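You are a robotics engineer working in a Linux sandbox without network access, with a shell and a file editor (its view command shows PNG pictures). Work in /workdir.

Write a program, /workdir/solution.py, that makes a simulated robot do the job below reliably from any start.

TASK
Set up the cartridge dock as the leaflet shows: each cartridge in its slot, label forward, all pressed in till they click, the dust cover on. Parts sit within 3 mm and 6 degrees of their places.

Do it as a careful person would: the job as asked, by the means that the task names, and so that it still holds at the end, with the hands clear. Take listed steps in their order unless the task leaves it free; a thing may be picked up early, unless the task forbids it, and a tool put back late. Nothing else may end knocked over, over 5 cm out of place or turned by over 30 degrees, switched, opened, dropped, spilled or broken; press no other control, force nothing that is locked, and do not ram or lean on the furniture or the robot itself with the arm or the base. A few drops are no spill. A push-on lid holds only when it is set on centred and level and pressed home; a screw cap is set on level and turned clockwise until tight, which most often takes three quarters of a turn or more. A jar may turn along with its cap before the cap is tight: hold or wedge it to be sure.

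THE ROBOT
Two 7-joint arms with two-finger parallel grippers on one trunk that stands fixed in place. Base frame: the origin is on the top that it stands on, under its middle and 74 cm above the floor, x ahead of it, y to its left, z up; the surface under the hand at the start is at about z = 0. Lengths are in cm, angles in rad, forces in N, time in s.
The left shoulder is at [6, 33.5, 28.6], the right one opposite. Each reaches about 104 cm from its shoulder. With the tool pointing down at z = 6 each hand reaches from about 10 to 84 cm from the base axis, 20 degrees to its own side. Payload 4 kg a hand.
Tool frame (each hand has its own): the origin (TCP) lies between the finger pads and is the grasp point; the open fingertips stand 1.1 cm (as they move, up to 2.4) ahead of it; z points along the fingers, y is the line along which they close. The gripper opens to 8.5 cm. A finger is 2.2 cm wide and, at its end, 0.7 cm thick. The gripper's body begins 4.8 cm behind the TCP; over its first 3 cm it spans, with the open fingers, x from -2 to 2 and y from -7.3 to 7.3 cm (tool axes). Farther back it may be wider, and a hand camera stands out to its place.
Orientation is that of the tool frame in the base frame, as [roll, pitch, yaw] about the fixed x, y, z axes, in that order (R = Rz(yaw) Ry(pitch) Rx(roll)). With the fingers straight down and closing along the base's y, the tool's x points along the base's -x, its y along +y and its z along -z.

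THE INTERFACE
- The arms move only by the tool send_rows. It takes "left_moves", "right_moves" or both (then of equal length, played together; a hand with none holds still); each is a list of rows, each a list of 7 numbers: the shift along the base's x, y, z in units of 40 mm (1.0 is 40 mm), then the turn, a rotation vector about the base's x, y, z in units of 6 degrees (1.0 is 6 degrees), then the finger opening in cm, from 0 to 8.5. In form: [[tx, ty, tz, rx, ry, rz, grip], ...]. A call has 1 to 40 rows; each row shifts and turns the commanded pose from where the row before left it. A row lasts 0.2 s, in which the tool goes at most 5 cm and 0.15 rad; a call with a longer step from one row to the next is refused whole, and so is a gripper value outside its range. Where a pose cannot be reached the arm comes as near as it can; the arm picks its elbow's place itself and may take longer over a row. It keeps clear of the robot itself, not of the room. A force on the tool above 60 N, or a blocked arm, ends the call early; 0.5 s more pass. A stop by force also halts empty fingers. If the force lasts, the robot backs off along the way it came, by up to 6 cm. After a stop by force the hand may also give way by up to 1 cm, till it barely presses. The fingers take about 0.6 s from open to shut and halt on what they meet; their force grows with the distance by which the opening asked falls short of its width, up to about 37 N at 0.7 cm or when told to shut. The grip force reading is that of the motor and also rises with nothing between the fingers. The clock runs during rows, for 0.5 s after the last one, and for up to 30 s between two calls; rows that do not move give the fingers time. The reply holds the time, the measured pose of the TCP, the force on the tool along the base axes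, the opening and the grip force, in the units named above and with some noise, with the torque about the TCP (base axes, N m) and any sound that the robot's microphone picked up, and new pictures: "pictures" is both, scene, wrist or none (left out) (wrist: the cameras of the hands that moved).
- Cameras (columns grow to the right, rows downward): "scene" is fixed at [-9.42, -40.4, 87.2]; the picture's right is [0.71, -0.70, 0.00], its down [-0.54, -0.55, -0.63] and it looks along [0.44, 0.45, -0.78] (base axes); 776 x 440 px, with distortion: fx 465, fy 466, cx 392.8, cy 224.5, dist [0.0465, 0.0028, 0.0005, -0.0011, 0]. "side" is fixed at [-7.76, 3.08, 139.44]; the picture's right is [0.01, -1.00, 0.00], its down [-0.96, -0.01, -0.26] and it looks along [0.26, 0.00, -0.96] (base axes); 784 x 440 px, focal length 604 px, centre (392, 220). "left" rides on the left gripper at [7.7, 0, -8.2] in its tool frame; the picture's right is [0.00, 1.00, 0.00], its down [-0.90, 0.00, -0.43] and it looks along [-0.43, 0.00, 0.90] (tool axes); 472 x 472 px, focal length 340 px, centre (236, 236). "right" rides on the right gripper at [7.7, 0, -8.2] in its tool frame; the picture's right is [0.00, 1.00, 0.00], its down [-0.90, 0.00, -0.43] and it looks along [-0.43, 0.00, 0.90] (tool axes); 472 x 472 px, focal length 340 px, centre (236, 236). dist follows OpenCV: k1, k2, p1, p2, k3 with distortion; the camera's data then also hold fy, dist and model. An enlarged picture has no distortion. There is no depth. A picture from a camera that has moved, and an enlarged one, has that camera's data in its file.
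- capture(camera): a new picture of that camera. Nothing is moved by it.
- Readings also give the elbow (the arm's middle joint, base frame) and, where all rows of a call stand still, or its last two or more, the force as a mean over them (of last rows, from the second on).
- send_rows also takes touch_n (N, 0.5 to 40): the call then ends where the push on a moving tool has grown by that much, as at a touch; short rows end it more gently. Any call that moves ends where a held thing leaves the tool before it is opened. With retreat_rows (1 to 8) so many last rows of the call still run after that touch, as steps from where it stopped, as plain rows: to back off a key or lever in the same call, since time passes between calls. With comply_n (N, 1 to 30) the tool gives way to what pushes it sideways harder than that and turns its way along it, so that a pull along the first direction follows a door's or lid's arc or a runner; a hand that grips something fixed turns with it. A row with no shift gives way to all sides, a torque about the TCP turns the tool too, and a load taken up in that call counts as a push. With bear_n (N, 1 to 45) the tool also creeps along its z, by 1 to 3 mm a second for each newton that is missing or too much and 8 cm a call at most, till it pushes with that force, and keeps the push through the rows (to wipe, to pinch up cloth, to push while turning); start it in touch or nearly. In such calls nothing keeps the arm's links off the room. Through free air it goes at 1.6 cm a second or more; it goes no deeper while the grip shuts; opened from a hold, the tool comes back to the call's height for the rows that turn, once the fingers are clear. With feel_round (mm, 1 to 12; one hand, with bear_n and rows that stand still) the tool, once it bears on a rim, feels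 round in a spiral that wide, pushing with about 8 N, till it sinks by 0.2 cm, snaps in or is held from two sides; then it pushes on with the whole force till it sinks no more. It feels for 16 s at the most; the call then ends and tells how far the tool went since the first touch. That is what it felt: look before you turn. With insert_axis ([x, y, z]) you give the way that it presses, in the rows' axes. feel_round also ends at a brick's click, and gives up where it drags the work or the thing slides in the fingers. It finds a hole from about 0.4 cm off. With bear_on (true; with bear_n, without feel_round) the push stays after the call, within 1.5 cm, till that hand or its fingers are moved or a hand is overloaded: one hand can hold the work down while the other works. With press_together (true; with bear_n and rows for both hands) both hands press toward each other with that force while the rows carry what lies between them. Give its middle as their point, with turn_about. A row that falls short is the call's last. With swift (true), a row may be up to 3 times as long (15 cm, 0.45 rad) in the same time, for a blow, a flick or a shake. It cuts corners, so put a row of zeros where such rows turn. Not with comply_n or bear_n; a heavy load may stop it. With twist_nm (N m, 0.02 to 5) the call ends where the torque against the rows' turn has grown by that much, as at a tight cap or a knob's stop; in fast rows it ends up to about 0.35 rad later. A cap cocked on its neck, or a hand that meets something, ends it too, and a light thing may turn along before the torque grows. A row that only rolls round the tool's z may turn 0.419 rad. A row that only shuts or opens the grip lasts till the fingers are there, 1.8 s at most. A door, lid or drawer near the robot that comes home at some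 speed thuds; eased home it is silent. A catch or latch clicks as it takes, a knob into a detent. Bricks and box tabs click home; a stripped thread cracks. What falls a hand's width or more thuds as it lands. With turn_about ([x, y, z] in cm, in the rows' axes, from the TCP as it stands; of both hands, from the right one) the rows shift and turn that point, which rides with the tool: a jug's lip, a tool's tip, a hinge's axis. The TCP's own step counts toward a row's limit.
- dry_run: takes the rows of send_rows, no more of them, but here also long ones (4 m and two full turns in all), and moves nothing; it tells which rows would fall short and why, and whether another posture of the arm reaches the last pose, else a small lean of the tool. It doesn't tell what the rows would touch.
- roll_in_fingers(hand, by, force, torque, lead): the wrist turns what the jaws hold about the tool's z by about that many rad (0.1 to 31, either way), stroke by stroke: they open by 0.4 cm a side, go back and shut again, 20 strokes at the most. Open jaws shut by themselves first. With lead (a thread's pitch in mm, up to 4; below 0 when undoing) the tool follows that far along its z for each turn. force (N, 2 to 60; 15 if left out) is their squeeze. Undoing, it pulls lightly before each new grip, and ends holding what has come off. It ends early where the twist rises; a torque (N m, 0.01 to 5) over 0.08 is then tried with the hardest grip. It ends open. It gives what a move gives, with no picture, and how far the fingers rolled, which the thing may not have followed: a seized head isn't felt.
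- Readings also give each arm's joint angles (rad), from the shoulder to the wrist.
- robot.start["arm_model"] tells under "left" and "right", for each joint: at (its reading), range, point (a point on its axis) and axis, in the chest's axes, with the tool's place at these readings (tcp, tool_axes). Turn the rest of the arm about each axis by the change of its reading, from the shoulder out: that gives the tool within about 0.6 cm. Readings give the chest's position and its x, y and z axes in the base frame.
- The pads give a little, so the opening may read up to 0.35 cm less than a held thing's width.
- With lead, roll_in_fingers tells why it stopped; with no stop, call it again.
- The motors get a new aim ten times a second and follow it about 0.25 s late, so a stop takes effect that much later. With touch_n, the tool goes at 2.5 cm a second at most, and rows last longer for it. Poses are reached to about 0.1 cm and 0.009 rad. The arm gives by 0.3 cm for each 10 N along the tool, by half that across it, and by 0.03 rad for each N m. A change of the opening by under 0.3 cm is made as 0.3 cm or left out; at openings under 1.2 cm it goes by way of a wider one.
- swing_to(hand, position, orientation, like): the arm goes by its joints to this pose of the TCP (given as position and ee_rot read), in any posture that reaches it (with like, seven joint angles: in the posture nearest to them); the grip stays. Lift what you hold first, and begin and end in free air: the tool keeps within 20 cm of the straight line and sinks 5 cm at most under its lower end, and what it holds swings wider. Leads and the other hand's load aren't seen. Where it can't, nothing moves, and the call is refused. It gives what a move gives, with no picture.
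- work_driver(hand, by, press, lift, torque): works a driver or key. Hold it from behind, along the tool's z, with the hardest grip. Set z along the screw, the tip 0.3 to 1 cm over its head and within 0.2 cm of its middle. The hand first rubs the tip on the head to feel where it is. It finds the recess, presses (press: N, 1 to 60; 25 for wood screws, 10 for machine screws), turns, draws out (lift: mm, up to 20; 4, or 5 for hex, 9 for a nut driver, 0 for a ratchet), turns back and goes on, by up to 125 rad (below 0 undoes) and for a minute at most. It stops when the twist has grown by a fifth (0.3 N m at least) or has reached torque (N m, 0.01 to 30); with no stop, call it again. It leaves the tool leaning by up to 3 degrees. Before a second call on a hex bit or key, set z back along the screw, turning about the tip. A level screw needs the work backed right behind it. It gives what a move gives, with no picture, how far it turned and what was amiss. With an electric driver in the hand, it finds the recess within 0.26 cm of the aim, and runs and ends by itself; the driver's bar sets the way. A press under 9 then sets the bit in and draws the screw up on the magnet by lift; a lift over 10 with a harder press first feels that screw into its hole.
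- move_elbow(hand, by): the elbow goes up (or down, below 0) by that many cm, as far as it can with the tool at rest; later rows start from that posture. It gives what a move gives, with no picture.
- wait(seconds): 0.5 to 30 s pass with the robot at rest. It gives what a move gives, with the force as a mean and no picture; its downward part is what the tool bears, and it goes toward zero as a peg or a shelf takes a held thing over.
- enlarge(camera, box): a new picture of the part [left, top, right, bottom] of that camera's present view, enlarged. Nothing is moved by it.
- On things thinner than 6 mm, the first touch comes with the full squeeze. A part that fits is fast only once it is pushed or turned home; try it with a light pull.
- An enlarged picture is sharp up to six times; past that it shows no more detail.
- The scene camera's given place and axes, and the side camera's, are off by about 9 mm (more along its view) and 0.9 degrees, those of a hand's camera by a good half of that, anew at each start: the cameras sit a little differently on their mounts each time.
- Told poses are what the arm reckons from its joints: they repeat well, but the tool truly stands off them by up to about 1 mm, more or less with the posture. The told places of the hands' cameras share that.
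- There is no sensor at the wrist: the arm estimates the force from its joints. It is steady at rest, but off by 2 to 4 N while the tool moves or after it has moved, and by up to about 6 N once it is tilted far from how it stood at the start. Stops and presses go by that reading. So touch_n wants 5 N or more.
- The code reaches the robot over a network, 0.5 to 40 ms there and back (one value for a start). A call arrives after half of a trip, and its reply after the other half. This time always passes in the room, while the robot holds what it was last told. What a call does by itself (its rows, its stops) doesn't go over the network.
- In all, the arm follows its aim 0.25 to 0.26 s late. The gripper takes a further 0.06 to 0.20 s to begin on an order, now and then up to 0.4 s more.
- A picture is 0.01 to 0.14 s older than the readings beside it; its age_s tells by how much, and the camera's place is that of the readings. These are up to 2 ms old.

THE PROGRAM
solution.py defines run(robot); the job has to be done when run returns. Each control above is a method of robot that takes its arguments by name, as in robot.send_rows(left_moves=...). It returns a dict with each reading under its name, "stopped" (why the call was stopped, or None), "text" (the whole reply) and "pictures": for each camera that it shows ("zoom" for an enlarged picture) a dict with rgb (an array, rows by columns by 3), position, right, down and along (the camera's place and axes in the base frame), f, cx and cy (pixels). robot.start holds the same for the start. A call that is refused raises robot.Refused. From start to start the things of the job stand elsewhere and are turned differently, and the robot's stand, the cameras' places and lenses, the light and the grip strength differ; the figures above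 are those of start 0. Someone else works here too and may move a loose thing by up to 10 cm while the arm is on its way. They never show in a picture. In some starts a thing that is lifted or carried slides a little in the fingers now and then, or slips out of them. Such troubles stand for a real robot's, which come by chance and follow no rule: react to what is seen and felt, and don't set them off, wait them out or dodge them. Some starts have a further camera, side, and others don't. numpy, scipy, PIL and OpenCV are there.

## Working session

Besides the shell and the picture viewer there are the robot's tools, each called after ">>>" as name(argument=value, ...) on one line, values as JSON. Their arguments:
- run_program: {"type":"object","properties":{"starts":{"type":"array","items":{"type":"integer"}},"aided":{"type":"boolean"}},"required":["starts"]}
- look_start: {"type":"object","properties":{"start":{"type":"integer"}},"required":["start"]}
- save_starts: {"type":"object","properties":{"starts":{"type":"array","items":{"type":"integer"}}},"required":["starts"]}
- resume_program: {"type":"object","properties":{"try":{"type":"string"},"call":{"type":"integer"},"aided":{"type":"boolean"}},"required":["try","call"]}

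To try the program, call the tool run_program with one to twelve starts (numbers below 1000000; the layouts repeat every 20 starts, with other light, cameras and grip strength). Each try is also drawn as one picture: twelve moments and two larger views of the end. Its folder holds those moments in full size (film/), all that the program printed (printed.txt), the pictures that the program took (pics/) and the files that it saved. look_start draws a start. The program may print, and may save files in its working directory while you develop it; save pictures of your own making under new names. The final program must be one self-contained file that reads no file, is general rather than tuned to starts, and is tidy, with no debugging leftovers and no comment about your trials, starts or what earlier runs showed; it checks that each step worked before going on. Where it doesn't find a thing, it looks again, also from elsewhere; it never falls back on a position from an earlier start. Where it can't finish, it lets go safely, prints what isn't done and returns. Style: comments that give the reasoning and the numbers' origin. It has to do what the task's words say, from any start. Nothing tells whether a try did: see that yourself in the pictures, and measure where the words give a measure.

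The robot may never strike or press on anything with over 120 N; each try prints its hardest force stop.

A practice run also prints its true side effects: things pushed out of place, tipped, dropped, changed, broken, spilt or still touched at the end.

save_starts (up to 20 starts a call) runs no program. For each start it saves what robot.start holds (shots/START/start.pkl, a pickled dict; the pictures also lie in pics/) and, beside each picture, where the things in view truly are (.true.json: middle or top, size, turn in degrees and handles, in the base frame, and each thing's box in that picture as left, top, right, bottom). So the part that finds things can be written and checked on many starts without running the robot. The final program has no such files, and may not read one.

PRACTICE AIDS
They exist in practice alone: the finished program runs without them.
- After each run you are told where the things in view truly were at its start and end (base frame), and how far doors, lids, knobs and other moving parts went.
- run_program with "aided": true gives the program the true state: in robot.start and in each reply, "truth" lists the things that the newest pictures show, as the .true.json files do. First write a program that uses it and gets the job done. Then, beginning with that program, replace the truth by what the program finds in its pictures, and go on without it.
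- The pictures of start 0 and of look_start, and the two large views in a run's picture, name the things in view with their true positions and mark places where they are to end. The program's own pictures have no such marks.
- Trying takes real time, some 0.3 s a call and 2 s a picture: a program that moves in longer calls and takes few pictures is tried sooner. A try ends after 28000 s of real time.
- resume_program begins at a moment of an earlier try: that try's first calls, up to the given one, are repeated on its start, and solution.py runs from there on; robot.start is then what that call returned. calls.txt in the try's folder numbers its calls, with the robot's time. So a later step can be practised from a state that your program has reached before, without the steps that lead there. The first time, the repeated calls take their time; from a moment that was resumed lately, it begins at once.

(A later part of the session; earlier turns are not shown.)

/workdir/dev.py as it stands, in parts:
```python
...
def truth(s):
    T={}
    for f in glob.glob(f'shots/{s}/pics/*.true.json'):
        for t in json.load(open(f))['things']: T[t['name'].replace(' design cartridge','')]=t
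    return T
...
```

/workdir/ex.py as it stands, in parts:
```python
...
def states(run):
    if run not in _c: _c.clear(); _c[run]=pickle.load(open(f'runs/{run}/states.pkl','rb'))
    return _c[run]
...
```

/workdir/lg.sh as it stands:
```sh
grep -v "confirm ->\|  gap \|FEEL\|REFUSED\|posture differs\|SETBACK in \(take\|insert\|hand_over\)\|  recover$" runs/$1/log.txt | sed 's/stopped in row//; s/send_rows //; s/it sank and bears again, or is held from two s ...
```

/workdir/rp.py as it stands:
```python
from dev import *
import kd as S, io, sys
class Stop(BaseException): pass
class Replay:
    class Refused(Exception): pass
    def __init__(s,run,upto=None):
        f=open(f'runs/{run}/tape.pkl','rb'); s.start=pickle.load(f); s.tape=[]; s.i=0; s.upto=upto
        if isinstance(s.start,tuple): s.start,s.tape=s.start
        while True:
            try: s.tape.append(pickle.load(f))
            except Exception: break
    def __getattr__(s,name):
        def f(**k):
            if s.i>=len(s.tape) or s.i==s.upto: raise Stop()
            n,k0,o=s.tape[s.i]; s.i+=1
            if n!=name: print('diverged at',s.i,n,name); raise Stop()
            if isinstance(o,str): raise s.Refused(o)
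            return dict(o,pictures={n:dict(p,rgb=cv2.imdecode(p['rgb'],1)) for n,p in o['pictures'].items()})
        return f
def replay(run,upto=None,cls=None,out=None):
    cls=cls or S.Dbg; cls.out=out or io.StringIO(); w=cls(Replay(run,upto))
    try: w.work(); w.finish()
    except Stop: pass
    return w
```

View /workdir/tmp/m.png

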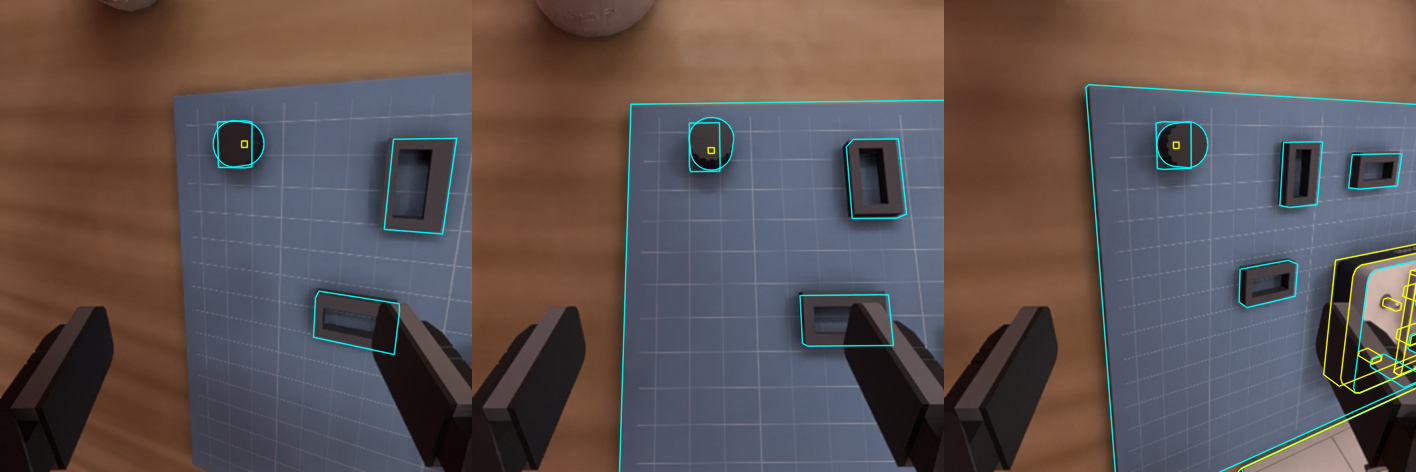

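```bash
cd /workdir; cat > d9.py <<'E'
from ex import *
run='016_start32'
for r in states(run)['recs']:
    if r['kind']=='review':
        k=r['poses'].get('knob')
        print(r['n'],len(r['views']),r['target'] if r['target'] is None else r['target'].round(0),'knob',None if k is None else k[:3,3].round(1),[T[:2,3].round(1).tolist() for s,T in r['holders'] if s[0]<2],len(r['holders']))
E
python d9.py | head -14; cat src/70_looks.py
```

```text
50 14 None knob None [] 0
61 3 [24. 26.  2.] knob [ 19.8 -24.6   1.7] [] 6
127 3 [ 30. -24.   2.] knob [ 19.8 -24.6   1.7] [] 6
197 3 [31. 19.  2.] knob [ 19.9 -24.6   1.8] [] 6
264 3 [26. -6.  2.] knob [ 19.9 -24.6   1.8] [] 6
324 3 [12. 24.  1.] knob [ 19.9 -24.6   1.8] [[22.0, 3.0]] 7
391 3 [16. -8.  1.] knob [ 19.9 -24.6   1.8] [[22.0, 3.0]] 7
456 3 [22.  3.  4.] knob [ 19.9 -24.6   1.8] [[22.0, 3.0]] 7
495 3 [ 20. -25.   2.] knob [ 19.9 -24.6   1.8] [[22.0, 3.0]] 7
505 3 [ 20. -25.   2.] knob [ 19.8 -24.6   1.7] [[22.0, 3.0], [19.8, -25.0]] 8
515 3 [ 20. -25.   2.] knob [ 19.8 -24.6   1.8] [[22.0, 3.0], [19.8, -25.0]] 8
525 3 [ 20. -25.   2.] knob [ 19.8 -24.6   1.8] [[22.0, 3.0], [19.8, -25.0]] 8
536 3 [ 20. -25.   2.] knob [ 19.8 -24.6   1.8] [[22.0, 3.0], [19.8, -25.0]] 8
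546 3 [ 20. -25.   2.] knob [ 19.8 -24.6   1.8] [[22.0, 3.0], [19.8, -25.0]] 8


# ----------------------------------------------------------------------------- looking
# The line of gaze in the tool frame. It runs 14 degrees above the camera's axis, through the middle of
# that part of the picture which the fingers leave free.
GAZE = shift((7.7, 0, -8.2)) @ turn(Y, -11.5) @ turn(Z, 90)
COMPASS = np.pad(circle(8), ((0, 0), (0, 1)))
# Places to look at for the left hand (x, y, lean along x); the right hand takes them mirrored. From 38 cm a
# picture covers 50 by 33 cm, so each spot shows in three of them, from different sides.
SURVEY = ((33, 41, 0.25), (30, 28, -0.2), (31, 15, 0.2), (30, 3, -0.2))
OUTSKIRTS = ((48, 48, 0.4), (30, 52, 0), (18, 46, -0.3), (16, 20, -0.5), (16, 6, -0.3), (46, 8, 0.5), (50, 30, 0.4))
# Till the table has been seen, the hands keep over the height of the tallest loose thing and off the far
# edge, where the leaflet stands. After that, a swing still keeps over whatever may lie about unseen.
UNSEEN = [block((8, 66), (-60, 60), (0, 8)), (shift((57, 0, 13.3)) @ turn(Y, 27), (1, 120, 30))]
CLUTTER = block((8, 66), (-60, 60), (0, 5.5))


class Looker(Mover):
    """Takes pictures with the hand cameras and keeps the scene up to date."""

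    def __init__(self, robot):
        super().__init__(robot, self.tall_things)
        self.scene = Scene()

    def tall_things(self, arm):
        if self.scene.board.pose is None:
            return [TABLE, *UNSEEN]
        tall = [(T, size) for T, size in self.scene.boxes((arm.held,)) if T[2, 3] + np.abs(T[2, :3]) @ size / 2 > 5.5]
        return [TABLE, CLUTTER, *tall, *(UNSEEN[1:] if self.scene.leaflet.pose is None else ())]

    def snap(self, arm):
        self.call("wait", seconds=0.5)      # a picture is older than its readings, so the arm has to be still
        return View(self.call("capture", camera=arm.name)["pictures"][arm.name], arm)

    def viewpoints(self, arm, target, alongs, distance, rights):
        """The postures from which the camera has a free sight of the target: (cost, posture, along, right)."""
        found = []
        for along in unit(alongs):
            eye, short = target - distance * along, target - 3.5 * along
            sight = np.array(string_of_balls(eye + 5 * along, short, 1.5, 8))
            if (hidden(eye, short[None], self.scene.boxes((arm.held, arm.other.held)))[0]
                    or gap_to_balls(sight, arm.other.behind_fingers(arm.other.q)) < 0):
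                continue
            for right in rights:
                option = self.posture(arm, frame(cross(along, right), along, eye) @ np.linalg.inv(GAZE))
                if option and gap_to_balls(sight, np.vstack([arm.balls(option[0][None])[0][0], arm.foot, MAST])) > 0:
                    found.append((option[1], option[0], along, right))
        return sorted(found, key=lambda option: option[0])

    def look(self, arm, options):
        """Takes a picture from the first of these viewpoints that can be reached: (view, along, right) or None."""
        for _, q, along, right in options[:3]:
            if self.travel(arm, q):
                if not arm.held:
                    self.fingers(arm, 8.5)
                return self.snap(arm), along, right
        return None

    def survey(self, places):
        views = []
        for arm in self.arms:
            self.rest(arm.other)
            for x, y, lean in places:
                target = np.array([x, y * arm.side, 0])
                options = (self.viewpoints(arm, target, [lean * X - Z], 38, (X, -X))
                           or self.viewpoints(arm, target, 0.3 * COMPASS - Z, 34, COMPASS[::2]))
                if seen := self.look(arm, options):
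                    views.append(seen[0])
        return views

    def inspect(self, target, distance):
        """Three pictures of a place, from directions 30 degrees or more apart."""
        views, used = [], []
        arms = sorted(self.arms, key=lambda arm: (arm.held is not None, -arm.side * target[1]))
        # Near the robot's feet and the leaflet, the usual lean of 24 degrees may be out of reach.
        for arm, leans, rights in [(arm, *choice) for arm in arms
                                   for choice in (((0.45,), COMPASS[::2]), ((0.15, 0.45, 0.9), COMPASS[1::2]))]:
            while len(views) < 3:
                self.rest(arm.other)
                alongs = [lean * way - Z for lean in leans for way in COMPASS]
                alongs = [along for along in alongs if all(angle_between(along, old) > 30 for old in used)]
                seen = alongs and self.look(arm, self.viewpoints(arm, target, alongs, distance, rights))
                if not seen:
                    break
                views.append(seen[0])
                used.append(seen[1])
        return views

    def get_bearings(self):
        """Surveys the table, calibrates both cameras on the dock and finds the things."""
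        views = self.survey(SURVEY)
        for arm in self.arms:
            own = [view for view in views if view.arm is arm]
            if not own:
                raise Setback(f"the {arm.name} camera had no view of the table")
            arm.white = balance(own)
        for view in views:
            view.develop()
        dock = self.scene.find_dock(views)
        if dock is None:
            views += self.survey(OUTSKIRTS)
            dock = self.scene.find_dock(views)
        if dock is None:
            raise Setback("the dock was not found")
        # A picture from above, one from aslant and one turned half round tell the camera's errors from the dock's place.
        for arm in self.arms[::-1]:
            self.rest(arm.other)
            rights = (X, -X)
            for along in (-Z, 0.5 * X - Z, -Z):
                if seen := self.look(arm, self.viewpoints(arm, dock[:3, 3], [along], 20, (Y, -Y) if along[0] else rights)):
                    views.append(seen[0])
                    rights = rights if along[0] else (-seen[2],)
        self.scene.dock.pose = dock
        calibrate(self.scene.dock, views)
        if support(self.scene.dock, self.scene.dock.pose, views)[0] < 0.5:
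            raise Setback("the pictures of the dock do not agree")
        self.scene.find_board(views)
        self.scene.find_leaflet(views)
        for part, places in self.scene.review(views).items():
            part.hint = places[0] if places else dock[:3, 3]

    def locate(self, part):
        """Measures a part from close by; if it is not where it was, looks round there and then everywhere."""
        visited, surveys = [], [SURVEY, OUTSKIRTS]
        places = [] if part.hint is None else [part.hint]
        for _ in range(9):
            places = [place for place in places if all(np.linalg.norm((place - old)[:2]) > 3 for old in visited)]
            close = part.pose is not None or bool(visited)
            if part.pose is not None or places:
                target = part.pose[:3, 3] if part.pose is not None else places.pop(0)
                views = self.inspect(target, 23 if close else 32)
                visited.append(target if close else np.full(3, 999.0))
            elif surveys:
                target, views = None, self.survey(surveys.pop(0))
            else:
                break
            places = self.scene.review(views, target).get(part, [])[:2] + places if views else places
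            if part.pose is not None and target is not None and close:
                if part.views[0] not in views:      # neither found nor plainly gone
                    part.pose = None
                elif np.linalg.norm(part.pose[:3, 3] - target) < 6:
                    return
        part.pose = part.hint = None
        raise Setback(f"the {part.name} was not found")

    def refind_dock(self):
        for views in (lambda: self.inspect(self.scene.dock.pose[:3, 3], 36), lambda: self.survey(SURVEY)):
            views = views()
            if self.scene.follow_dock(views):
                return
            T = self.scene.find_dock(views)
            if T is not None and self.scene.follow_dock(views, T, (1.5, 1.0, 0.6, 0.4, 0.2, 0.15)):
                return
        raise Setback("the dock was not found again")

    def confirm(self, part, view):
        """Checks that a part and its neighbours are still where they were, and sharpens its pose."""
        blockers = self.scene.blockers(part, part.pose)
        alone = fit(part, part.pose, [view], (0.5, 0.3, 0.2), blockers, free=(0, 1, 5))
        moved = [other for other in self.scene.loose() if other.pose is not None
                 and apart(other.pose, part.pose)[0] < 15 and self.scene.missing(other, [view])]
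        share, count = support(part, alone, [view], blockers)
        if moved or apart(alone, part.pose)[0] > 0.45 or (share < 0.3 and count > 25):
            raise Setback(f"the {(moved or [part])[0].name} is not where it was")
        part.views = part.views[-4:] + [view]
        part.pose = fit(part, part.pose, part.views, (0.3, 0.2, 0.15), blockers)
        self.scene.settle(part, part.views, blockers)

    def measure_grip(self, arm, view, edge_on=False):
        """Measures how a part sits in a hand. Tells whether it showed plainly.

        The pads centre it and square it, but leave it free to slide and to turn between them. A view that
        has it edge-on does not tell how far away it is.
        """
        part, axes = arm.held, arm.tool[:3, :3]
        blockers = self.scene.blockers(part, part.pose)
        slides = np.array([arm.tool @ shift((x, 0, z)) @ turn(Y, angle) for x in np.arange(-1.2, 1.3, 0.3)
                           for z in np.arange(-1.2, 2.2, 0.3) for angle in range(-40, 41, 8)]) @ np.linalg.inv(arm.grip)
        guesses = part.pose, slides[evidence(part, slides, [view], blockers)[0].argmax()]
        poses = [fit(part, T, [view], (0.5, 0.3, 0.2, 0.15), blockers, (0, 2, 4), axes) for T in guesses]
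        stayed, slid = (self.scene.rate(part, T, [view], blockers) for T in poses)
        if stayed or slid:
            T = poses[1] if slid > 1.25 * stayed else poses[0]
            sight = unit(T[:3, 3] - view.eye) * edge_on
            part.pose = shift(sight * (sight @ (part.pose - T)[:3, 3])) @ T
            arm.grip = np.linalg.solve(part.pose, arm.tool)
        return bool(stayed or slid)

    def look_at_grip(self, arm):
        """The other hand looks at the held part from the side."""
        target = apply(arm.held.pose, arm.held.middle)
        options = []
        # The finger's links hide the part from more than 40 degrees above. Near and square on is best.
        for side, yaw, lean, distance in itertools.product((1, -1), (-45, -20, 20, 45), (0.4, 0.7), (21, 27)):
            along = apply(turn(Z, yaw), side * arm.tool[:3, 1]) - lean * Z
            options += [(cost + distance / 8 + abs(yaw) / 50 + lean, *rest)
                        for cost, *rest in self.viewpoints(arm.other, target, [along], distance, COMPASS[::2])]
        options.sort(key=lambda option: option[0])
        for _ in range(2):
            seen = self.look(arm.other, options)
            if not seen or self.measure_grip(arm, seen[0]):
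                break
            options = [option for option in options if angle_between(option[2], seen[1]) > 20]
        self.rest(arm.other)
```

```bash
cd /workdir; cat ed.py; cat src/55_fit.py
```

```text
def sub(f,a,b,c=1):
    f='src/'+[x for x in __import__('os').listdir('src') if x.startswith(str(f))][0]
    s=open(f).read(); assert a in s,(f,a); assert c==0 or s.count(a)==1,('ambiguous',a); open(f,'w').write(s.replace(a,b))
def between(f,a,b,new):
    f='src/'+[x for x in __import__('os').listdir('src') if x.startswith(str(f))][0]
    s=open(f).read(); i=s.index(a); j=s.index(b,i+1) if b else len(s); open(f,'w').write(s[:i]+new+s[j:])

# ----------------------------------------------------------------------------- fitting models to pictures
ANY, FLAT = (0, 1, 2, 3, 4, 5), (0, 1, 5)       # which shifts (0-2) and turns (3-5) a fit may use


def patches(view, thing, T):
    """The thing's patches of one colour: their corners, their solid, and the colour that they show, if it is known.

    The faces of coloured plastic are lit so unequally that each one is taken by itself.
    """
    eye = np.linalg.solve(T, np.append(view.eye, 1))[:3]
    for solid in thing.outlined:
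        if solid.tone not in COLOURS:
            yield apply(T, solid.vertices), solid, None
        for normal, face in solid.faces if solid.tone in COLOURS or solid.tone == "black" else ():
            # The sides of black things are too dark to tell from each other.
            if unit(eye - face[0]) @ normal > 0.2 and (solid.tone != "black" or T[2, :3] @ normal > 0.6):
                spots = apply(T, solid.spots[solid.normals @ normal > 0])
                pixels = view.project(spots)
                seen = view.sees(spots)
                matching = seen & (view.sample(view.tone(solid.tone), pixels) > 0.4)
                if matching.sum() > max(2, 0.4 * seen.sum()):
                    yield apply(T, face), solid, np.median(view.sample(view.image, pixels)[matching], axis=0)


def trace(view, vertices, tone, own, reach, blockers):
    """Looks across a patch's outline for its edge in the picture, up to reach cm to each side.

    Gives, for each visible point of the outline: the point, the normal of the plane through the eye and the
    edge, the point's distance from that plane, how sure that distance is, and whether an edge was found.
    """
    if view.depth(vertices).min() < 1.5:
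        return np.zeros((0, 9))
    pixels = view.project(vertices)
    ring = cv2.convexHull(pixels, returnPoints=False)[:, 0]
    ring = np.append(ring, ring[0])
    sides = np.diff(pixels[ring], axis=0)
    arc = np.concatenate([[0], np.cumsum(np.linalg.norm(sides, axis=1))])
    count = int(np.clip(arc[-1] / 5, 8, 120))
    side, share = np.divmod(np.interp((np.arange(count) + 0.5) / count * arc[-1], arc, np.arange(len(arc))), 1)
    side = side.astype(int)
    points = vertices[ring[side]] + share[:, None] * (vertices[ring[side + 1]] - vertices[ring[side]])
    visible = view.sees(points) & ~hidden(view.eye, points, blockers)
    if not visible.any():
        return np.zeros((0, 9))
    points, along = points[visible], unit(sides[side[visible]])
    outward, at, scale = along[:, ::-1] * [1, -1], view.project(points), view.f / view.depth(points)
    width = int(np.clip(reach * scale.mean(), 2, 60))
    steps = np.arange(-width - 4, width + 5)
    lines = (at[:, None] + outward[:, None] * steps[:, None]).astype(np.float32)
    colour, clear = view.sample(view.image, lines), view.sample(view.clear, lines)
    if own is None:
        match = view.sample(view.tone(tone), lines)
    else:       # across one face, shading changes the colour by up to a fifth
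        match = ramp(np.linalg.norm(colour - own, axis=2) / np.linalg.norm(own), 0.35, 0.1)
    # The edge is where the colour changes fastest, among the places where the patch ends.
    ends = np.clip(match[:, :-6] - match[:, 6:], 0, 1) * clear[:, :-6] * clear[:, 6:]
    strength = np.linalg.norm(colour[:, 4:-2] - colour[:, 2:-4], axis=2) * np.sqrt(ends)
    k = 1 + (strength * np.exp(-0.5 * (steps[3:-3] / (width + 2)) ** 2))[:, 1:-1].argmax(axis=1)
    before, peak, after = (strength[np.arange(len(k)), k + i] for i in (-1, 0, 1))
    offset = steps[3:-3][k] + np.clip(0.5 * (after - before) / np.maximum(2 * peak - before - after, 1e-6), -1, 1)
    found = (peak > 0.008) & (ends[np.arange(len(k)), k] > 0.2) & (np.abs(offset) < width + 0.5)
    edge = at + outward * offset[:, None]
    normals = unit(cross(view.rays(edge), view.rays(edge + along))) @ view.camera[:3, :3].T
    # An edge is good to about half a pixel; the arm's told pose and the models add 0.3 mm.
    return np.column_stack([points, normals, ((points - view.eye) * normals).sum(axis=1), np.hypot(0.5 / scale, 0.03), found])


def trace_thing(view, thing, T, reach, blockers):
    own = thing.boxes(T, opaque=True)
    return np.vstack([np.zeros((0, 9))] + [
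        trace(view, vertices, solid.tone, colour, reach, list(blockers) + (own[1:] if solid is thing.body else own[:1]))
        for vertices, solid, colour in patches(view, thing, T)])


def leverage(edges, origin):
    """How each edge distance changes with a small shift and turn of the thing, in the axes of origin."""
    normals = edges[:, 3:6] @ origin[:3, :3]
    return np.hstack([normals, cross((edges[:, :3] - origin[:3, 3]) @ origin[:3, :3], normals)])


def robust_step(J, edges, reach, damping):
    """The least-squares step that brings the outlines on to their edges, deaf to stray edges."""
    distance, sigma, found = edges[:, 6:].T
    step = np.zeros(J.shape[1])
    for tolerance in (reach / 2, reach / 3, reach / 5, reach / 5):
        weight = found / sigma ** 2 / (1 + ((distance + J @ step) / np.maximum(1.5 * sigma, tolerance)) ** 2) ** 2
        step = -np.linalg.solve(J.T @ (J * weight[:, None]) + np.diag(damping), J.T @ (weight * distance))
    return step


def fit(thing, T, views, reaches, blockers=(), free=ANY, axes=None):
    """Moves the pose T until the thing's outlines lie on the edges in the views."""
    free = list(free)
    for reach in reaches:
        edges = np.vstack([trace_thing(view, thing, T, reach, blockers) for view in views])
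        origin = pose(axes, T[:3, 3])
        step = np.zeros(6)
        step[free] = robust_step(leverage(edges, origin)[:, free], edges, reach, np.array([20, 20, 20, 150, 150, 150])[free])
        T = origin @ twist(step) @ np.linalg.inv(origin) @ T
    return T


def support(thing, T, views, blockers=()):
    """The share of the visible outline that lies on an edge, and how many of its points are visible."""
    edges = np.vstack([trace_thing(view, thing, T, 0.3, blockers) for view in views])
    good = (edges[:, 8] > 0) & (np.abs(edges[:, 6]) < 2.5 * edges[:, 7])
    return good.sum() / max(len(edges), 1), len(edges)


def evidence(thing, poses, views, blockers=()):
    """For each pose: the area in cm² that shows the right material less twice the area that doesn't, and all area."""
    gain, seen = np.zeros(len(poses)), np.zeros(len(poses))
    R, origins = poses[:, :3, :3], poses[:, None, :3, 3]
    for solid in [*thing.solids, *thing.marks]:
        if solid.tone in ("glass", None):
            continue
        points = solid.spots @ R.transpose(0, 2, 1) + origins
        others = [other.box for other in thing.solids if other is not solid and other.tone not in ("hole", "glass")]
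        for view in views:
            eye = (view.eye - origins) @ R
            area = np.maximum((solid.normals * unit(eye - solid.spots)).sum(axis=-1), 0) * view.sees(points)
            if area.any():
                area *= ~hidden(eye, solid.spots, others) & ~hidden(view.eye, points, blockers)
                area *= view.f / 10 / np.maximum(view.depth(origins), 20)       # near views count for more
                gain += (area * (3 * view.sample(view.tone(solid.tone), view.project(points)) - 2)).sum(axis=1)
                seen += area.sum(axis=1)
    return gain, seen


def calibrate(dock, views):
    """Finds the dock's pose together with each camera's place on its mount and each arm's offset."""
    arms = list(dict.fromkeys(view.arm for view in views))
    for reach in (1.8, 1.4, 1.0, 0.7, 0.5, 0.3, 0.2, 0.15):
        edges, J, origin = [], [], shift(dock.pose[:3, 3])
        for view in views:
            edges.append(trace_thing(view, dock, dock.pose, reach, ()))
            moved = leverage(edges[-1], origin)
            own = -np.hstack([leverage(edges[-1], view.camera), moved[:, :2]])
            J.append(np.hstack([moved[:, FLAT], *(own * (arm is view.arm) for arm in arms)]))
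        damping = [1, 1, 150] + [20, 20, 20, 4e4, 4e4, 4e4, 500, 500] * len(arms)
        step = robust_step(np.vstack(J), np.vstack(edges), reach, damping)
        dock.pose = origin @ twist([step[0], step[1], 0, 0, 0, step[2]]) @ np.linalg.inv(origin) @ dock.pose
        for arm, change in zip(arms, step[3:].reshape(-1, 8)):
            arm.mount = arm.mount @ twist(change)
            arm.correct(np.append(change[6:], 0))
        for view in views:
            view.place()
```

```bash
cd /workdir; ls runs/*/states.pkl; df -h . | tail -1; for s in 31 33 35 37 28 34 36 38 39; do echo == $s; grep -i "setback" runs/016_start$s/log.txt | grep -v "SETBACK in"; done
```

```text
runs/014_start20/states.pkl
runs/014_start22/states.pkl
runs/014_start24/states.pkl
runs/015_start21/states.pkl
runs/015_start23/states.pkl
runs/015_start25/states.pkl
runs/015_start26/states.pkl
runs/015_start29/states.pkl
runs/015_start30/states.pkl
runs/016_start32/states.pkl
/dev/vda        252G  4.6G   77G   6% /
== 31
Setback: the purple cartridge slipped out of the right hand.
== 33
Setback: the right hand cannot reach the purple cartridge.
Setback: the yellow cartridge did not go home.
Setback: the orange cartridge did not go home.
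Setback: the dust cover did not go home.
== 35
Setback: the green cartridge slipped out of the left hand.
== 37
Setback: the orange cartridge slipped out of the right hand.
== 28
== 34
== 36
== 38
== 39
```

```bash
cd /workdir; sh lg.sh 016_start33 170; python - <<'E'
from dev import *
for s in range(20):
    T=truth(s); print(s,[(k[:6],T[k]['centre'],T[k].get('tilt',0)) for k in T if k in('link stick','selector knob')], [k for k in T if 'cartr' not in k and k not in ('link stick','selector knob','purple','yellow','green','red','blue','orange','dust cover')])
E
```

```text
   0    0.0 c   0  get_bearings
   0    0.0 c   0    survey
  50   78.3 c  13  dock err [0.01, 0.08] yaw -0.6/-90.0 [[0.13, -0.06, 0.0], [-0.13, 0.06, 0.0]] 6 unfound ['purple'] leaflet True
  50   78.3 c  13  locate purple
  71  122.5 c  18  locate -> true [13.8, -1.9, 1.1] t76 err [0.01, 0.13, -0.17] t0.3 y-0.6
  71  122.5 c  18  take right purple w4.2 play1.2 tilt2 area0.46
Setback: the right hand cannot reach the purple.
  72  126.7 c  18  locate purple
  84  147.5 c  21  locate -> true [13.8, -1.9, 1.1] t76 err [-0.01, 0.13, -0.05] t-0.2 y-0.4
  84  147.5 c  21  take right purple w4.2 play1.2 tilt16 area0.54
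  96  164.9 c  22  hand_over right
 101  174.6 c  22    take left purple w4.2 play1.2 tilt37 area0.25
 105  180.6 c  22      measure_grip -> slid [0.23 5.44]  true [38.1, -20.5, 15.2] t23 err [-0.11, 0.23, 0.09] t-0.5 y0.2 =>  [-0.11, 0.07, 0.12] t-6.0 y0.2
 108  184.1 c  22      measure_grip -> slid [ 0.51 16.98]  true [38.1, -20.5, 15.2] t23 err [-0.11, 0.07, 0.12] t-6.0 y0.2 =>  [-0.14, 0.78, 0.1] t-22.8 y0.2
 114  194.9 c  22  insert left
 123  209.9 c  23      measure_grip -> slid [ 0.46 22.34]  true [39.1, 10.9, 13.5] t23 err [-0.68, -0.05, 0.24] t-22.8 y0.4 =>  [-0.0, -0.06, 0.09] t-0.5 y0.4
 127  215.7 c  23  set_down left
 134  227.1 c  23    !! touch [1.0, 1.0, 3.0] 4.2 proud -2.24
 136  230.1 c  23    let_go off dock [31.73 60.77]
 136  230.1 c  23  locate purple
 146  241.2 c  24  locate -> true [33.7, 42.3, 2.8] t0 err [0.36, -0.22, -0.14] t1.8 y-0.1
 146  241.2 c  24  take left purple w1.6 play1.2 tilt2 area1.00
 158  258.2 c  24  insert left
 168  269.8 c  25      measure_grip -> slid [0.09 0.5 ]  true [38.2, 10.8, 13.3] t0 err [0.21, -0.17, 0.36] t0.1 y0.4 =>  [0.21, -0.22, 0.29] t0.5 y0.4
 175  279.9 c  25    press left
 176  281.2 c  25      !! touch [2.0, 3.0, 0.0] 1.6 proud 1.66
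 177  284.7 c  25      !! sank heard: snap [0.0, 1.0, 2.0] 1.6 proud 0.33
 179  287.5 c  25      let_go off dock [0.34 0.16]
 179  287.5 c  25  locate yellow
 189  306.9 c  27  locate -> true [27.6, -6.4, 1.7] t90 err [-0.03, 0.03, 0.05] t-0.8 y-0.9
 189  306.9 c  29  take right yellow w5.6 play1.2 tilt1 area0.50
 201  326.2 c  29  hand_over right
 205  332.4 c  29    take left yellow w1.6 play1.2 tilt52 area0.76
 209  340.2 c  29      measure_grip -> slid [0.1  0.39]  true [38.4, -20.4, 15.4] t43 err [-0.07, 0.0, 0.04] t0.8 y-0.2 =>  [-0.06, 0.1, 0.02] t0.8 y-0.5
 212  343.6 c  29      measure_grip -> slid [0.14 0.91]  true [38.4, -20.4, 15.4] t43 err [-0.06, 0.1, 0.02] t0.8 y-0.5 =>  [-0.09, -0.01, -0.06] t0.8 y-1.3
 218  353.9 c  29  insert left
 229  370.6 c  30      measure_grip -> slid [0.09 1.77]  true [38.3, 5.6, 13.6] t0 err [0.03, -0.41, 0.13] t0.1 y-0.4 =>  [0.04, -0.3, 0.11] t1.7 y-0.4
 237  383.1 c  30    press left
 238  384.6 c  30      !! touch [3.0, 2.0, 0.0] 1.6 proud 1.52
 239  392.7 c  30      !! sank [2.0, 2.0, 3.0] 1.6 proud 0.11
 240  395.2 c  30      !! touch [1.0, 1.0, 3.0] 1.6 proud 0.11
 240  395.2 c  30      SETBACK in press the yellow did not go home true [38.2, 5.3, 5.9] t4 err [0.13, -0.32, -0.09] t-0.7 y-0.0
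Setback: the yellow did not go home.
 242  398.4 c  30  insert left
 249  409.0 c  31      measure_grip -> slid [0.41 0.68]  true [38.1, 5.8, 13.7] t1 err [0.02, -0.36, -0.03] t-0.9 y-0.3 =>  [0.02, 0.04, 0.08] t-0.3 y-0.3
 257  422.1 c  31    press left
 258  423.7 c  31      !! touch [2.0, 1.0, 2.0] 1.6 proud 1.48
 259  427.8 c  31      !! sank heard: snap [1.0, 2.0, 1.0] 1.6 proud 0.18
 261  430.8 c  31      let_go off dock [0.26 3.31]
 261  430.8 c  31  locate green
 271  444.0 c  33  locate -> true [31.2, 28.8, 1.7] t90 err [-0.17, -0.07, 0.21] t-2.1 y-1.1
 273  452.8 c  34  take right green w4.2 play0.6 tilt3 area0.32
 286  471.2 c  35  hand_over right
 293  482.3 c  35    take left green w1.6 play1.2 tilt45 area1.00
 298  491.1 c  35      measure_grip -> slid [0.15 0.32]  true [38.3, -20.4, 15.4] t45 err [-0.07, -0.02, -0.02] t-0.0 y-0.2 =>  [0.04, 0.05, 0.06] t0.3 y-0.2
 301  494.4 c  35      measure_grip -> slid [0.11 0.25]  true [38.3, -20.4, 15.4] t45 err [0.03, 0.05, 0.06] t0.3 y-0.1 =>  [-0.04, 0.01, -0.02] t0.1 y-0.1
 308  505.3 c  35  insert left
 316  518.7 c  36      measure_grip -> slid [0.49 0.59]  true [38.0, 0.5, 13.6] t0 err [0.09, -0.43, 0.07] t0.1 y-0.2 =>  [0.09, 0.03, -0.13] t0.7 y-0.2
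 323  529.5 c  36    press left
 324  530.8 c  36      !! touch [2.0, 2.0, 2.0] 1.6 proud 1.93
 325  538.3 c  36      !! sank [3.0, 2.0, 2.0] 1.6 proud 0.86
 326  541.8 c  36      !! touch heard: snap [2.0, 2.0, 1.0] 1.6 proud 0.34
 328  544.6 c  36      let_go off dock [0.45 1.35]
 328  544.6 c  36  locate red
 338  559.0 c  37  locate -> true [25.2, 28.5, 1.7] t90 err [-0.04, -0.04, 0.05] t-2.0 y-0.2
 339  563.8 c  37  take right red w4.2 play1.2 tilt3 area0.71
 352  582.2 c  38  hand_over right
 359  595.0 c  38    take left red w1.6 play1.2 tilt45 area1.00
 364  602.8 c  38      measure_grip -> slid [0.21 2.  ]  true [38.0, -20.4, 15.4] t45 err [0.01, -0.07, -0.01] t-0.2 y0.2 =>  [-0.03, 0.04, -0.15] t1.8 y0.2
 367  606.2 c  38      measure_grip -> slid [0.04 1.62]  true [38.0, -20.4, 15.4] t45 err [-0.03, 0.04, -0.15] t1.8 y0.2 =>  [-0.01, 0.09, -0.19] t0.2 y0.2
 373  615.7 c  38  insert left
 382  628.3 c  39      measure_grip -> slid [0.37 0.08]  true [33.5, 11.0, 13.5] t0 err [0.13, -0.28, 0.19] t0.1 y-0.2 =>  [0.13, -0.01, -0.06] t0.1 y-0.2
 389  638.6 c  39    press left
 390  640.3 c  39      !! touch [1.0, 2.0, 2.0] 1.6 proud 1.35
 391  644.3 c  39      !! sank heard: snap [0.0, -0.0, 0.0] 1.6 proud -0.08
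 393  647.4 c  39      let_go off dock [0.28 0.39]
 393  647.4 c  39  locate blue
 404  665.6 c  40  locate -> true [19.4, 0.2, 1.7] t90 err [0.01, 0.13, -0.12] t-0.5 y-0.5
 404  665.6 c  41  take right blue w4.2 play1.2 tilt2 area0.32
 416  682.7 c  41  hand_over right
 421  693.4 c  41    take left blue w1.6 play1.2 tilt45 area1.00
 425  699.4 c  41      measure_grip -> slid [0.18 0.36]  true [38.1, -20.5, 15.4] t45 err [-0.11, 0.01, -0.0] t-0.1 y-1.0 =>  [-0.08, 0.14, -0.12] t0.3 y-1.0
 428  702.9 c  41      measure_grip -> slid [0.09 1.02]  true [38.1, -20.5, 15.4] t45 err [-0.08, 0.15, -0.12] t0.3 y-1.0 =>  [-0.14, 0.17, -0.19] t-0.7 y-1.0
 434  713.7 c  41  insert left
 443  726.6 c  42      measure_grip -> slid [0.58 0.17]  true [33.5, 5.8, 13.5] t1 err [0.15, -0.49, 0.17] t-0.9 y0.5 =>  [0.16, 0.04, -0.07] t-0.7 y0.5
 450  736.8 c  42    press left
 451  738.5 c  42      !! touch [2.0, 1.0, 1.0] 1.6 proud 1.36
 452  744.1 c  42      !! sank heard: snap [2.0, 1.0, 2.0] 1.6 proud -0.07
 454  746.9 c  42      let_go off dock [0.27 0.36]
 454  746.9 c  42  locate orange
 464  763.8 c  44  locate -> true [25.0, -25.2, 1.7] t90 err [0.04, 0.01, -0.21] t1.7 y-0.9
 465  768.1 c  44  take left orange w4.2 play1.2 tilt2 area0.48
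 478  786.0 c  45  hand_over left
 481  791.9 c  45    take right orange w1.6 play1.2 tilt52 area1.00
 485  797.4 c  45      measure_grip -> slid [0.25 0.29]  true [37.5, -19.4, 15.3] t52 err [0.27, -0.04, 0.17] t0.1 y0.2 =>  [0.08, -0.17, 0.08] t0.4 y0.2
 488  800.9 c  45      measure_grip -> slid [0.04 0.89]  true [37.5, -19.4, 15.3] t52 err [0.08, -0.17, 0.07] t0.4 y0.2 =>  [0.09, -0.15, 0.08] t-0.3 y0.2
 495  812.5 c  45  insert right
 505  829.5 c  46      measure_grip -> slid [0.34 0.32]  true [33.6, -0.1, 13.5] t0 err [0.04, 0.01, 0.21] t0.2 y0.0 =>  [0.05, -0.27, -0.0] t0.3 y0.0
 512  839.7 c  46    press right
 513  841.2 c  46      !! touch [1.0, -0.0, 0.0] 1.6 proud 1.44
 514  849.3 c  46      SETBACK in press the orange did not go home true [33.5, 1.1, 7.1] t1 err [0.05, -0.25, 0.02] t-0.4 y-0.2
Setback: the orange did not go home.
 516  852.4 c  46  insert right
 522  859.8 c  46      measure_grip -> slid [0.01 0.2 ]  true [33.8, 0.4, 13.7] t0 err [-0.01, -0.27, -0.01] t0.2 y-0.2 =>  [-0.01, -0.26, -0.01] t0.3 y-0.2
 529  869.9 c  46    press right
 530  871.5 c  46      !! touch [-1.0, 1.0, 0.0] 1.6 proud 1.40
 531  876.8 c  46      !! sank heard: snap [1.0, 0.0, 0.0] 1.6 proud 0.01
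 533  879.6 c  46      let_go off dock [0.36 0.55]
 533  879.6 c  46  locate link stick
 543  898.4 c  47  locate -> true [22.0, 3.0, 3.2] t0 err [0.06, 0.04, 0.01] t2.6 y-1.3
 543  898.4 c  47  take left link stick w0.9 play1.2 tilt3 area0.91
 555  913.7 c  47  insert left
 563  923.1 c  48    press left
 564  925.7 c  48      !! touch [2.0, 0.0, 1.0] 0.88 proud 0.52
 565  929.3 c  48      !! touch heard: snap [3.0, 0.0, 2.0] 0.88 proud 0.04
 567  932.1 c  48      let_go off dock [0.09 0.15]
 567  932.1 c  48  locate knob
 580  953.7 c  48  locate -> true [22.9, -33.5, 0.9] t0 err [0.01, 0.02, -0.11] t0.5 y0.0
 581  967.4 c  58  take left knob w2.7 play1.2 tilt1 area0.62
 594  987.8 c  59  insert left
 600  994.4 c  59    measure_grip -> slid [0.11 5.63]  true [33.2, -6.3, 13.3] t0 err [-0.02, 0.21, -0.02] t0.2 y0.0 =>  [-0.07, 0.29, 0.03] t5.6 y0.0
 603  999.2 c  59    press left
 604 1000.8 c  59      !! touch [2.0, 0.0, -0.0] 2.8 proud 1.11
 605 1007.7 c  59      !! sank heard: snap [0.0, 1.0, 1.0] 2.76 proud -0.45
 607 1010.5 c  59      let_go off dock [0.48 1.39]
 607 1010.5 c  59  check_dock
 617 1025.2 c  60  locate dust cover
 626 1036.6 c  60  locate -> true [41.0, 25.5, 4.3] t0 err [0.01, -0.08, 0.09] t0.4 y-0.5
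 626 1036.6 c  61  take left dust cover w1.4 play1.2 tilt0 area0.65
 638 1053.5 c  61  insert left
 646 1065.0 c  61      measure_grip -> slid [0.44 0.55]  true [35.9, 5.7, 15.7] t0 err [0.1, -0.36, -0.02] t0.2 y0.2 =>  [0.1, 0.05, -0.03] t0.6 y0.2
 653 1076.1 c  62    press left
 654 1077.7 c  62      !! touch [1.0, 1.0, -1.0] 1.4 proud 0.59
 656 1096.5 c  62      !! touch [2.0, 1.0, 0.0] 1.4 proud 0.28
 656 1096.5 c  62      SETBACK in press the dust cover did not go home true [35.5, 5.5, 8.0] t4 err [0.18, 0.15, -0.01] t-0.7 y0.2
Setback: the dust cover did not go home.
 658 1099.8 c  62  insert left
 664 1108.2 c  62      measure_grip -> slid [0.1  1.23]  true [35.9, 5.4, 15.7] t1 err [0.12, 0.11, -0.01] t-0.7 y0.4 =>  [0.12, -0.0, 0.08] t0.2 y0.4
 671 1119.2 c  63    press left
 672 1120.8 c  63      !! touch [3.0, 2.0, -0.0] 1.4 proud 0.67
 673 1132.7 c  63      !! sank [1.0, 1.0, 3.0] 1.4 proud -0.01
 674 1134.5 c  63      !! touch [2.0, 0.0, -1.0] 1.4 proud -0.01
 676 1137.3 c  63      let_go off dock [0.22 1.19]
 676 1137.3 c  63  check_dock
 686 1149.3 c  63  finish
0 [('link s', [22.0, 8.0, 3.2], 0), ('select', [20.1, -30.5, 0.9], 0)] ['dock leaflet', 'blue project board']
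1 [('link s', [22.0, 3.0, 3.2], 0), ('select', [17.9, -33.9, 0.9], 0)] ['dock leaflet', 'blue project board']
2 [('link s', [22.0, 8.0, 3.2], 0), ('select', [19.2, -25.8, 1.5], 30)] ['dock leaflet', 'blue project board']
3 [('link s', [22.0, 8.0, 3.2], 0), ('select', [20.6, -29.9, 0.9], 0)] ['dock leaflet', 'blue project board']
4 [('link s', [22.0, -2.0, 3.2], 0), ('select', [17.5, -33.3, 1.8], 0)] ['dock leaflet', 'blue project board']
5 [('link s', [22.0, 8.0, 3.2], 0), ('select', [11.7, -21.2, 0.9], 0)] ['blue project board', 'dock leaflet']
6 [('link s', [22.0, 8.0, 3.2], 0), ('select', [10.7, -19.2, 0.9], 0)] ['dock leaflet', 'blue project board']
7 [('link s', [22.0, 8.0, 3.2], 0), ('select', [16.8, -26.1, 1.4], 24)] ['dock leaflet', 'blue project board']
8 [('link s', [22.0, 3.0, 3.2], 0), ('select', [21.8, -30.9, 1.4], 28)] ['dock leaflet', 'blue project board']
9 [('link s', [22.0, 8.0, 3.2], 0), ('select', [18.3, -25.8, 1.5], 31)] ['blue project board', 'dock leaflet']
10 [('link s', [22.0, 8.0, 3.2], 0), ('select', [14.1, -28.6, 0.9], 0)] ['dock leaflet', 'blue project board']
11 [('link s', [22.0, 8.0, 3.2], 0), ('select', [19.4, -20.7, 1.8], 0)] ['dock leaflet', 'blue project board']
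12 [('link s', [22.0, 3.0, 3.2], 0), ('select', [19.8, -24.6, 1.8], 0)] ['dock leaflet', 'blue project board']
13 [('link s', [22.0, 3.0, 3.2], 0), ('select', [22.9, -33.5, 0.9], 0)] ['dock leaflet', 'blue project board']
14 [('link s', [22.0, 8.0, 3.2], 0), ('select', [15.4, -29.4, 0.9], 0)] ['dock leaflet', 'blue project board']
15 [('link s', [22.0, 3.0, 3.2], 0), ('select', [23.0, -24.5, 1.8], 0)] ['dock leaflet', 'blue project board']
16 [('link s', [22.0, -2.0, 3.2], 0), ('select', [21.6, -31.9, 1.8], 0)] ['dock leaflet', 'blue project board']
17 [('link s', [22.0, 8.0, 3.2], 0), ('select', [15.5, -24.1, 1.4], 26)] ['dock leaflet', 'blue project board']
18 [('link s', [22.0, 8.0, 3.2], 0), ('select', [17.1, -23.0, 1.8], 0)] ['dock leaflet', 'blue project board']
19 [('link s', [22.0, 8.0, 3.2], 0), ('select', [15.6, -25.1, 1.4], 27)] ['dock leaflet', 'blue project board']
```

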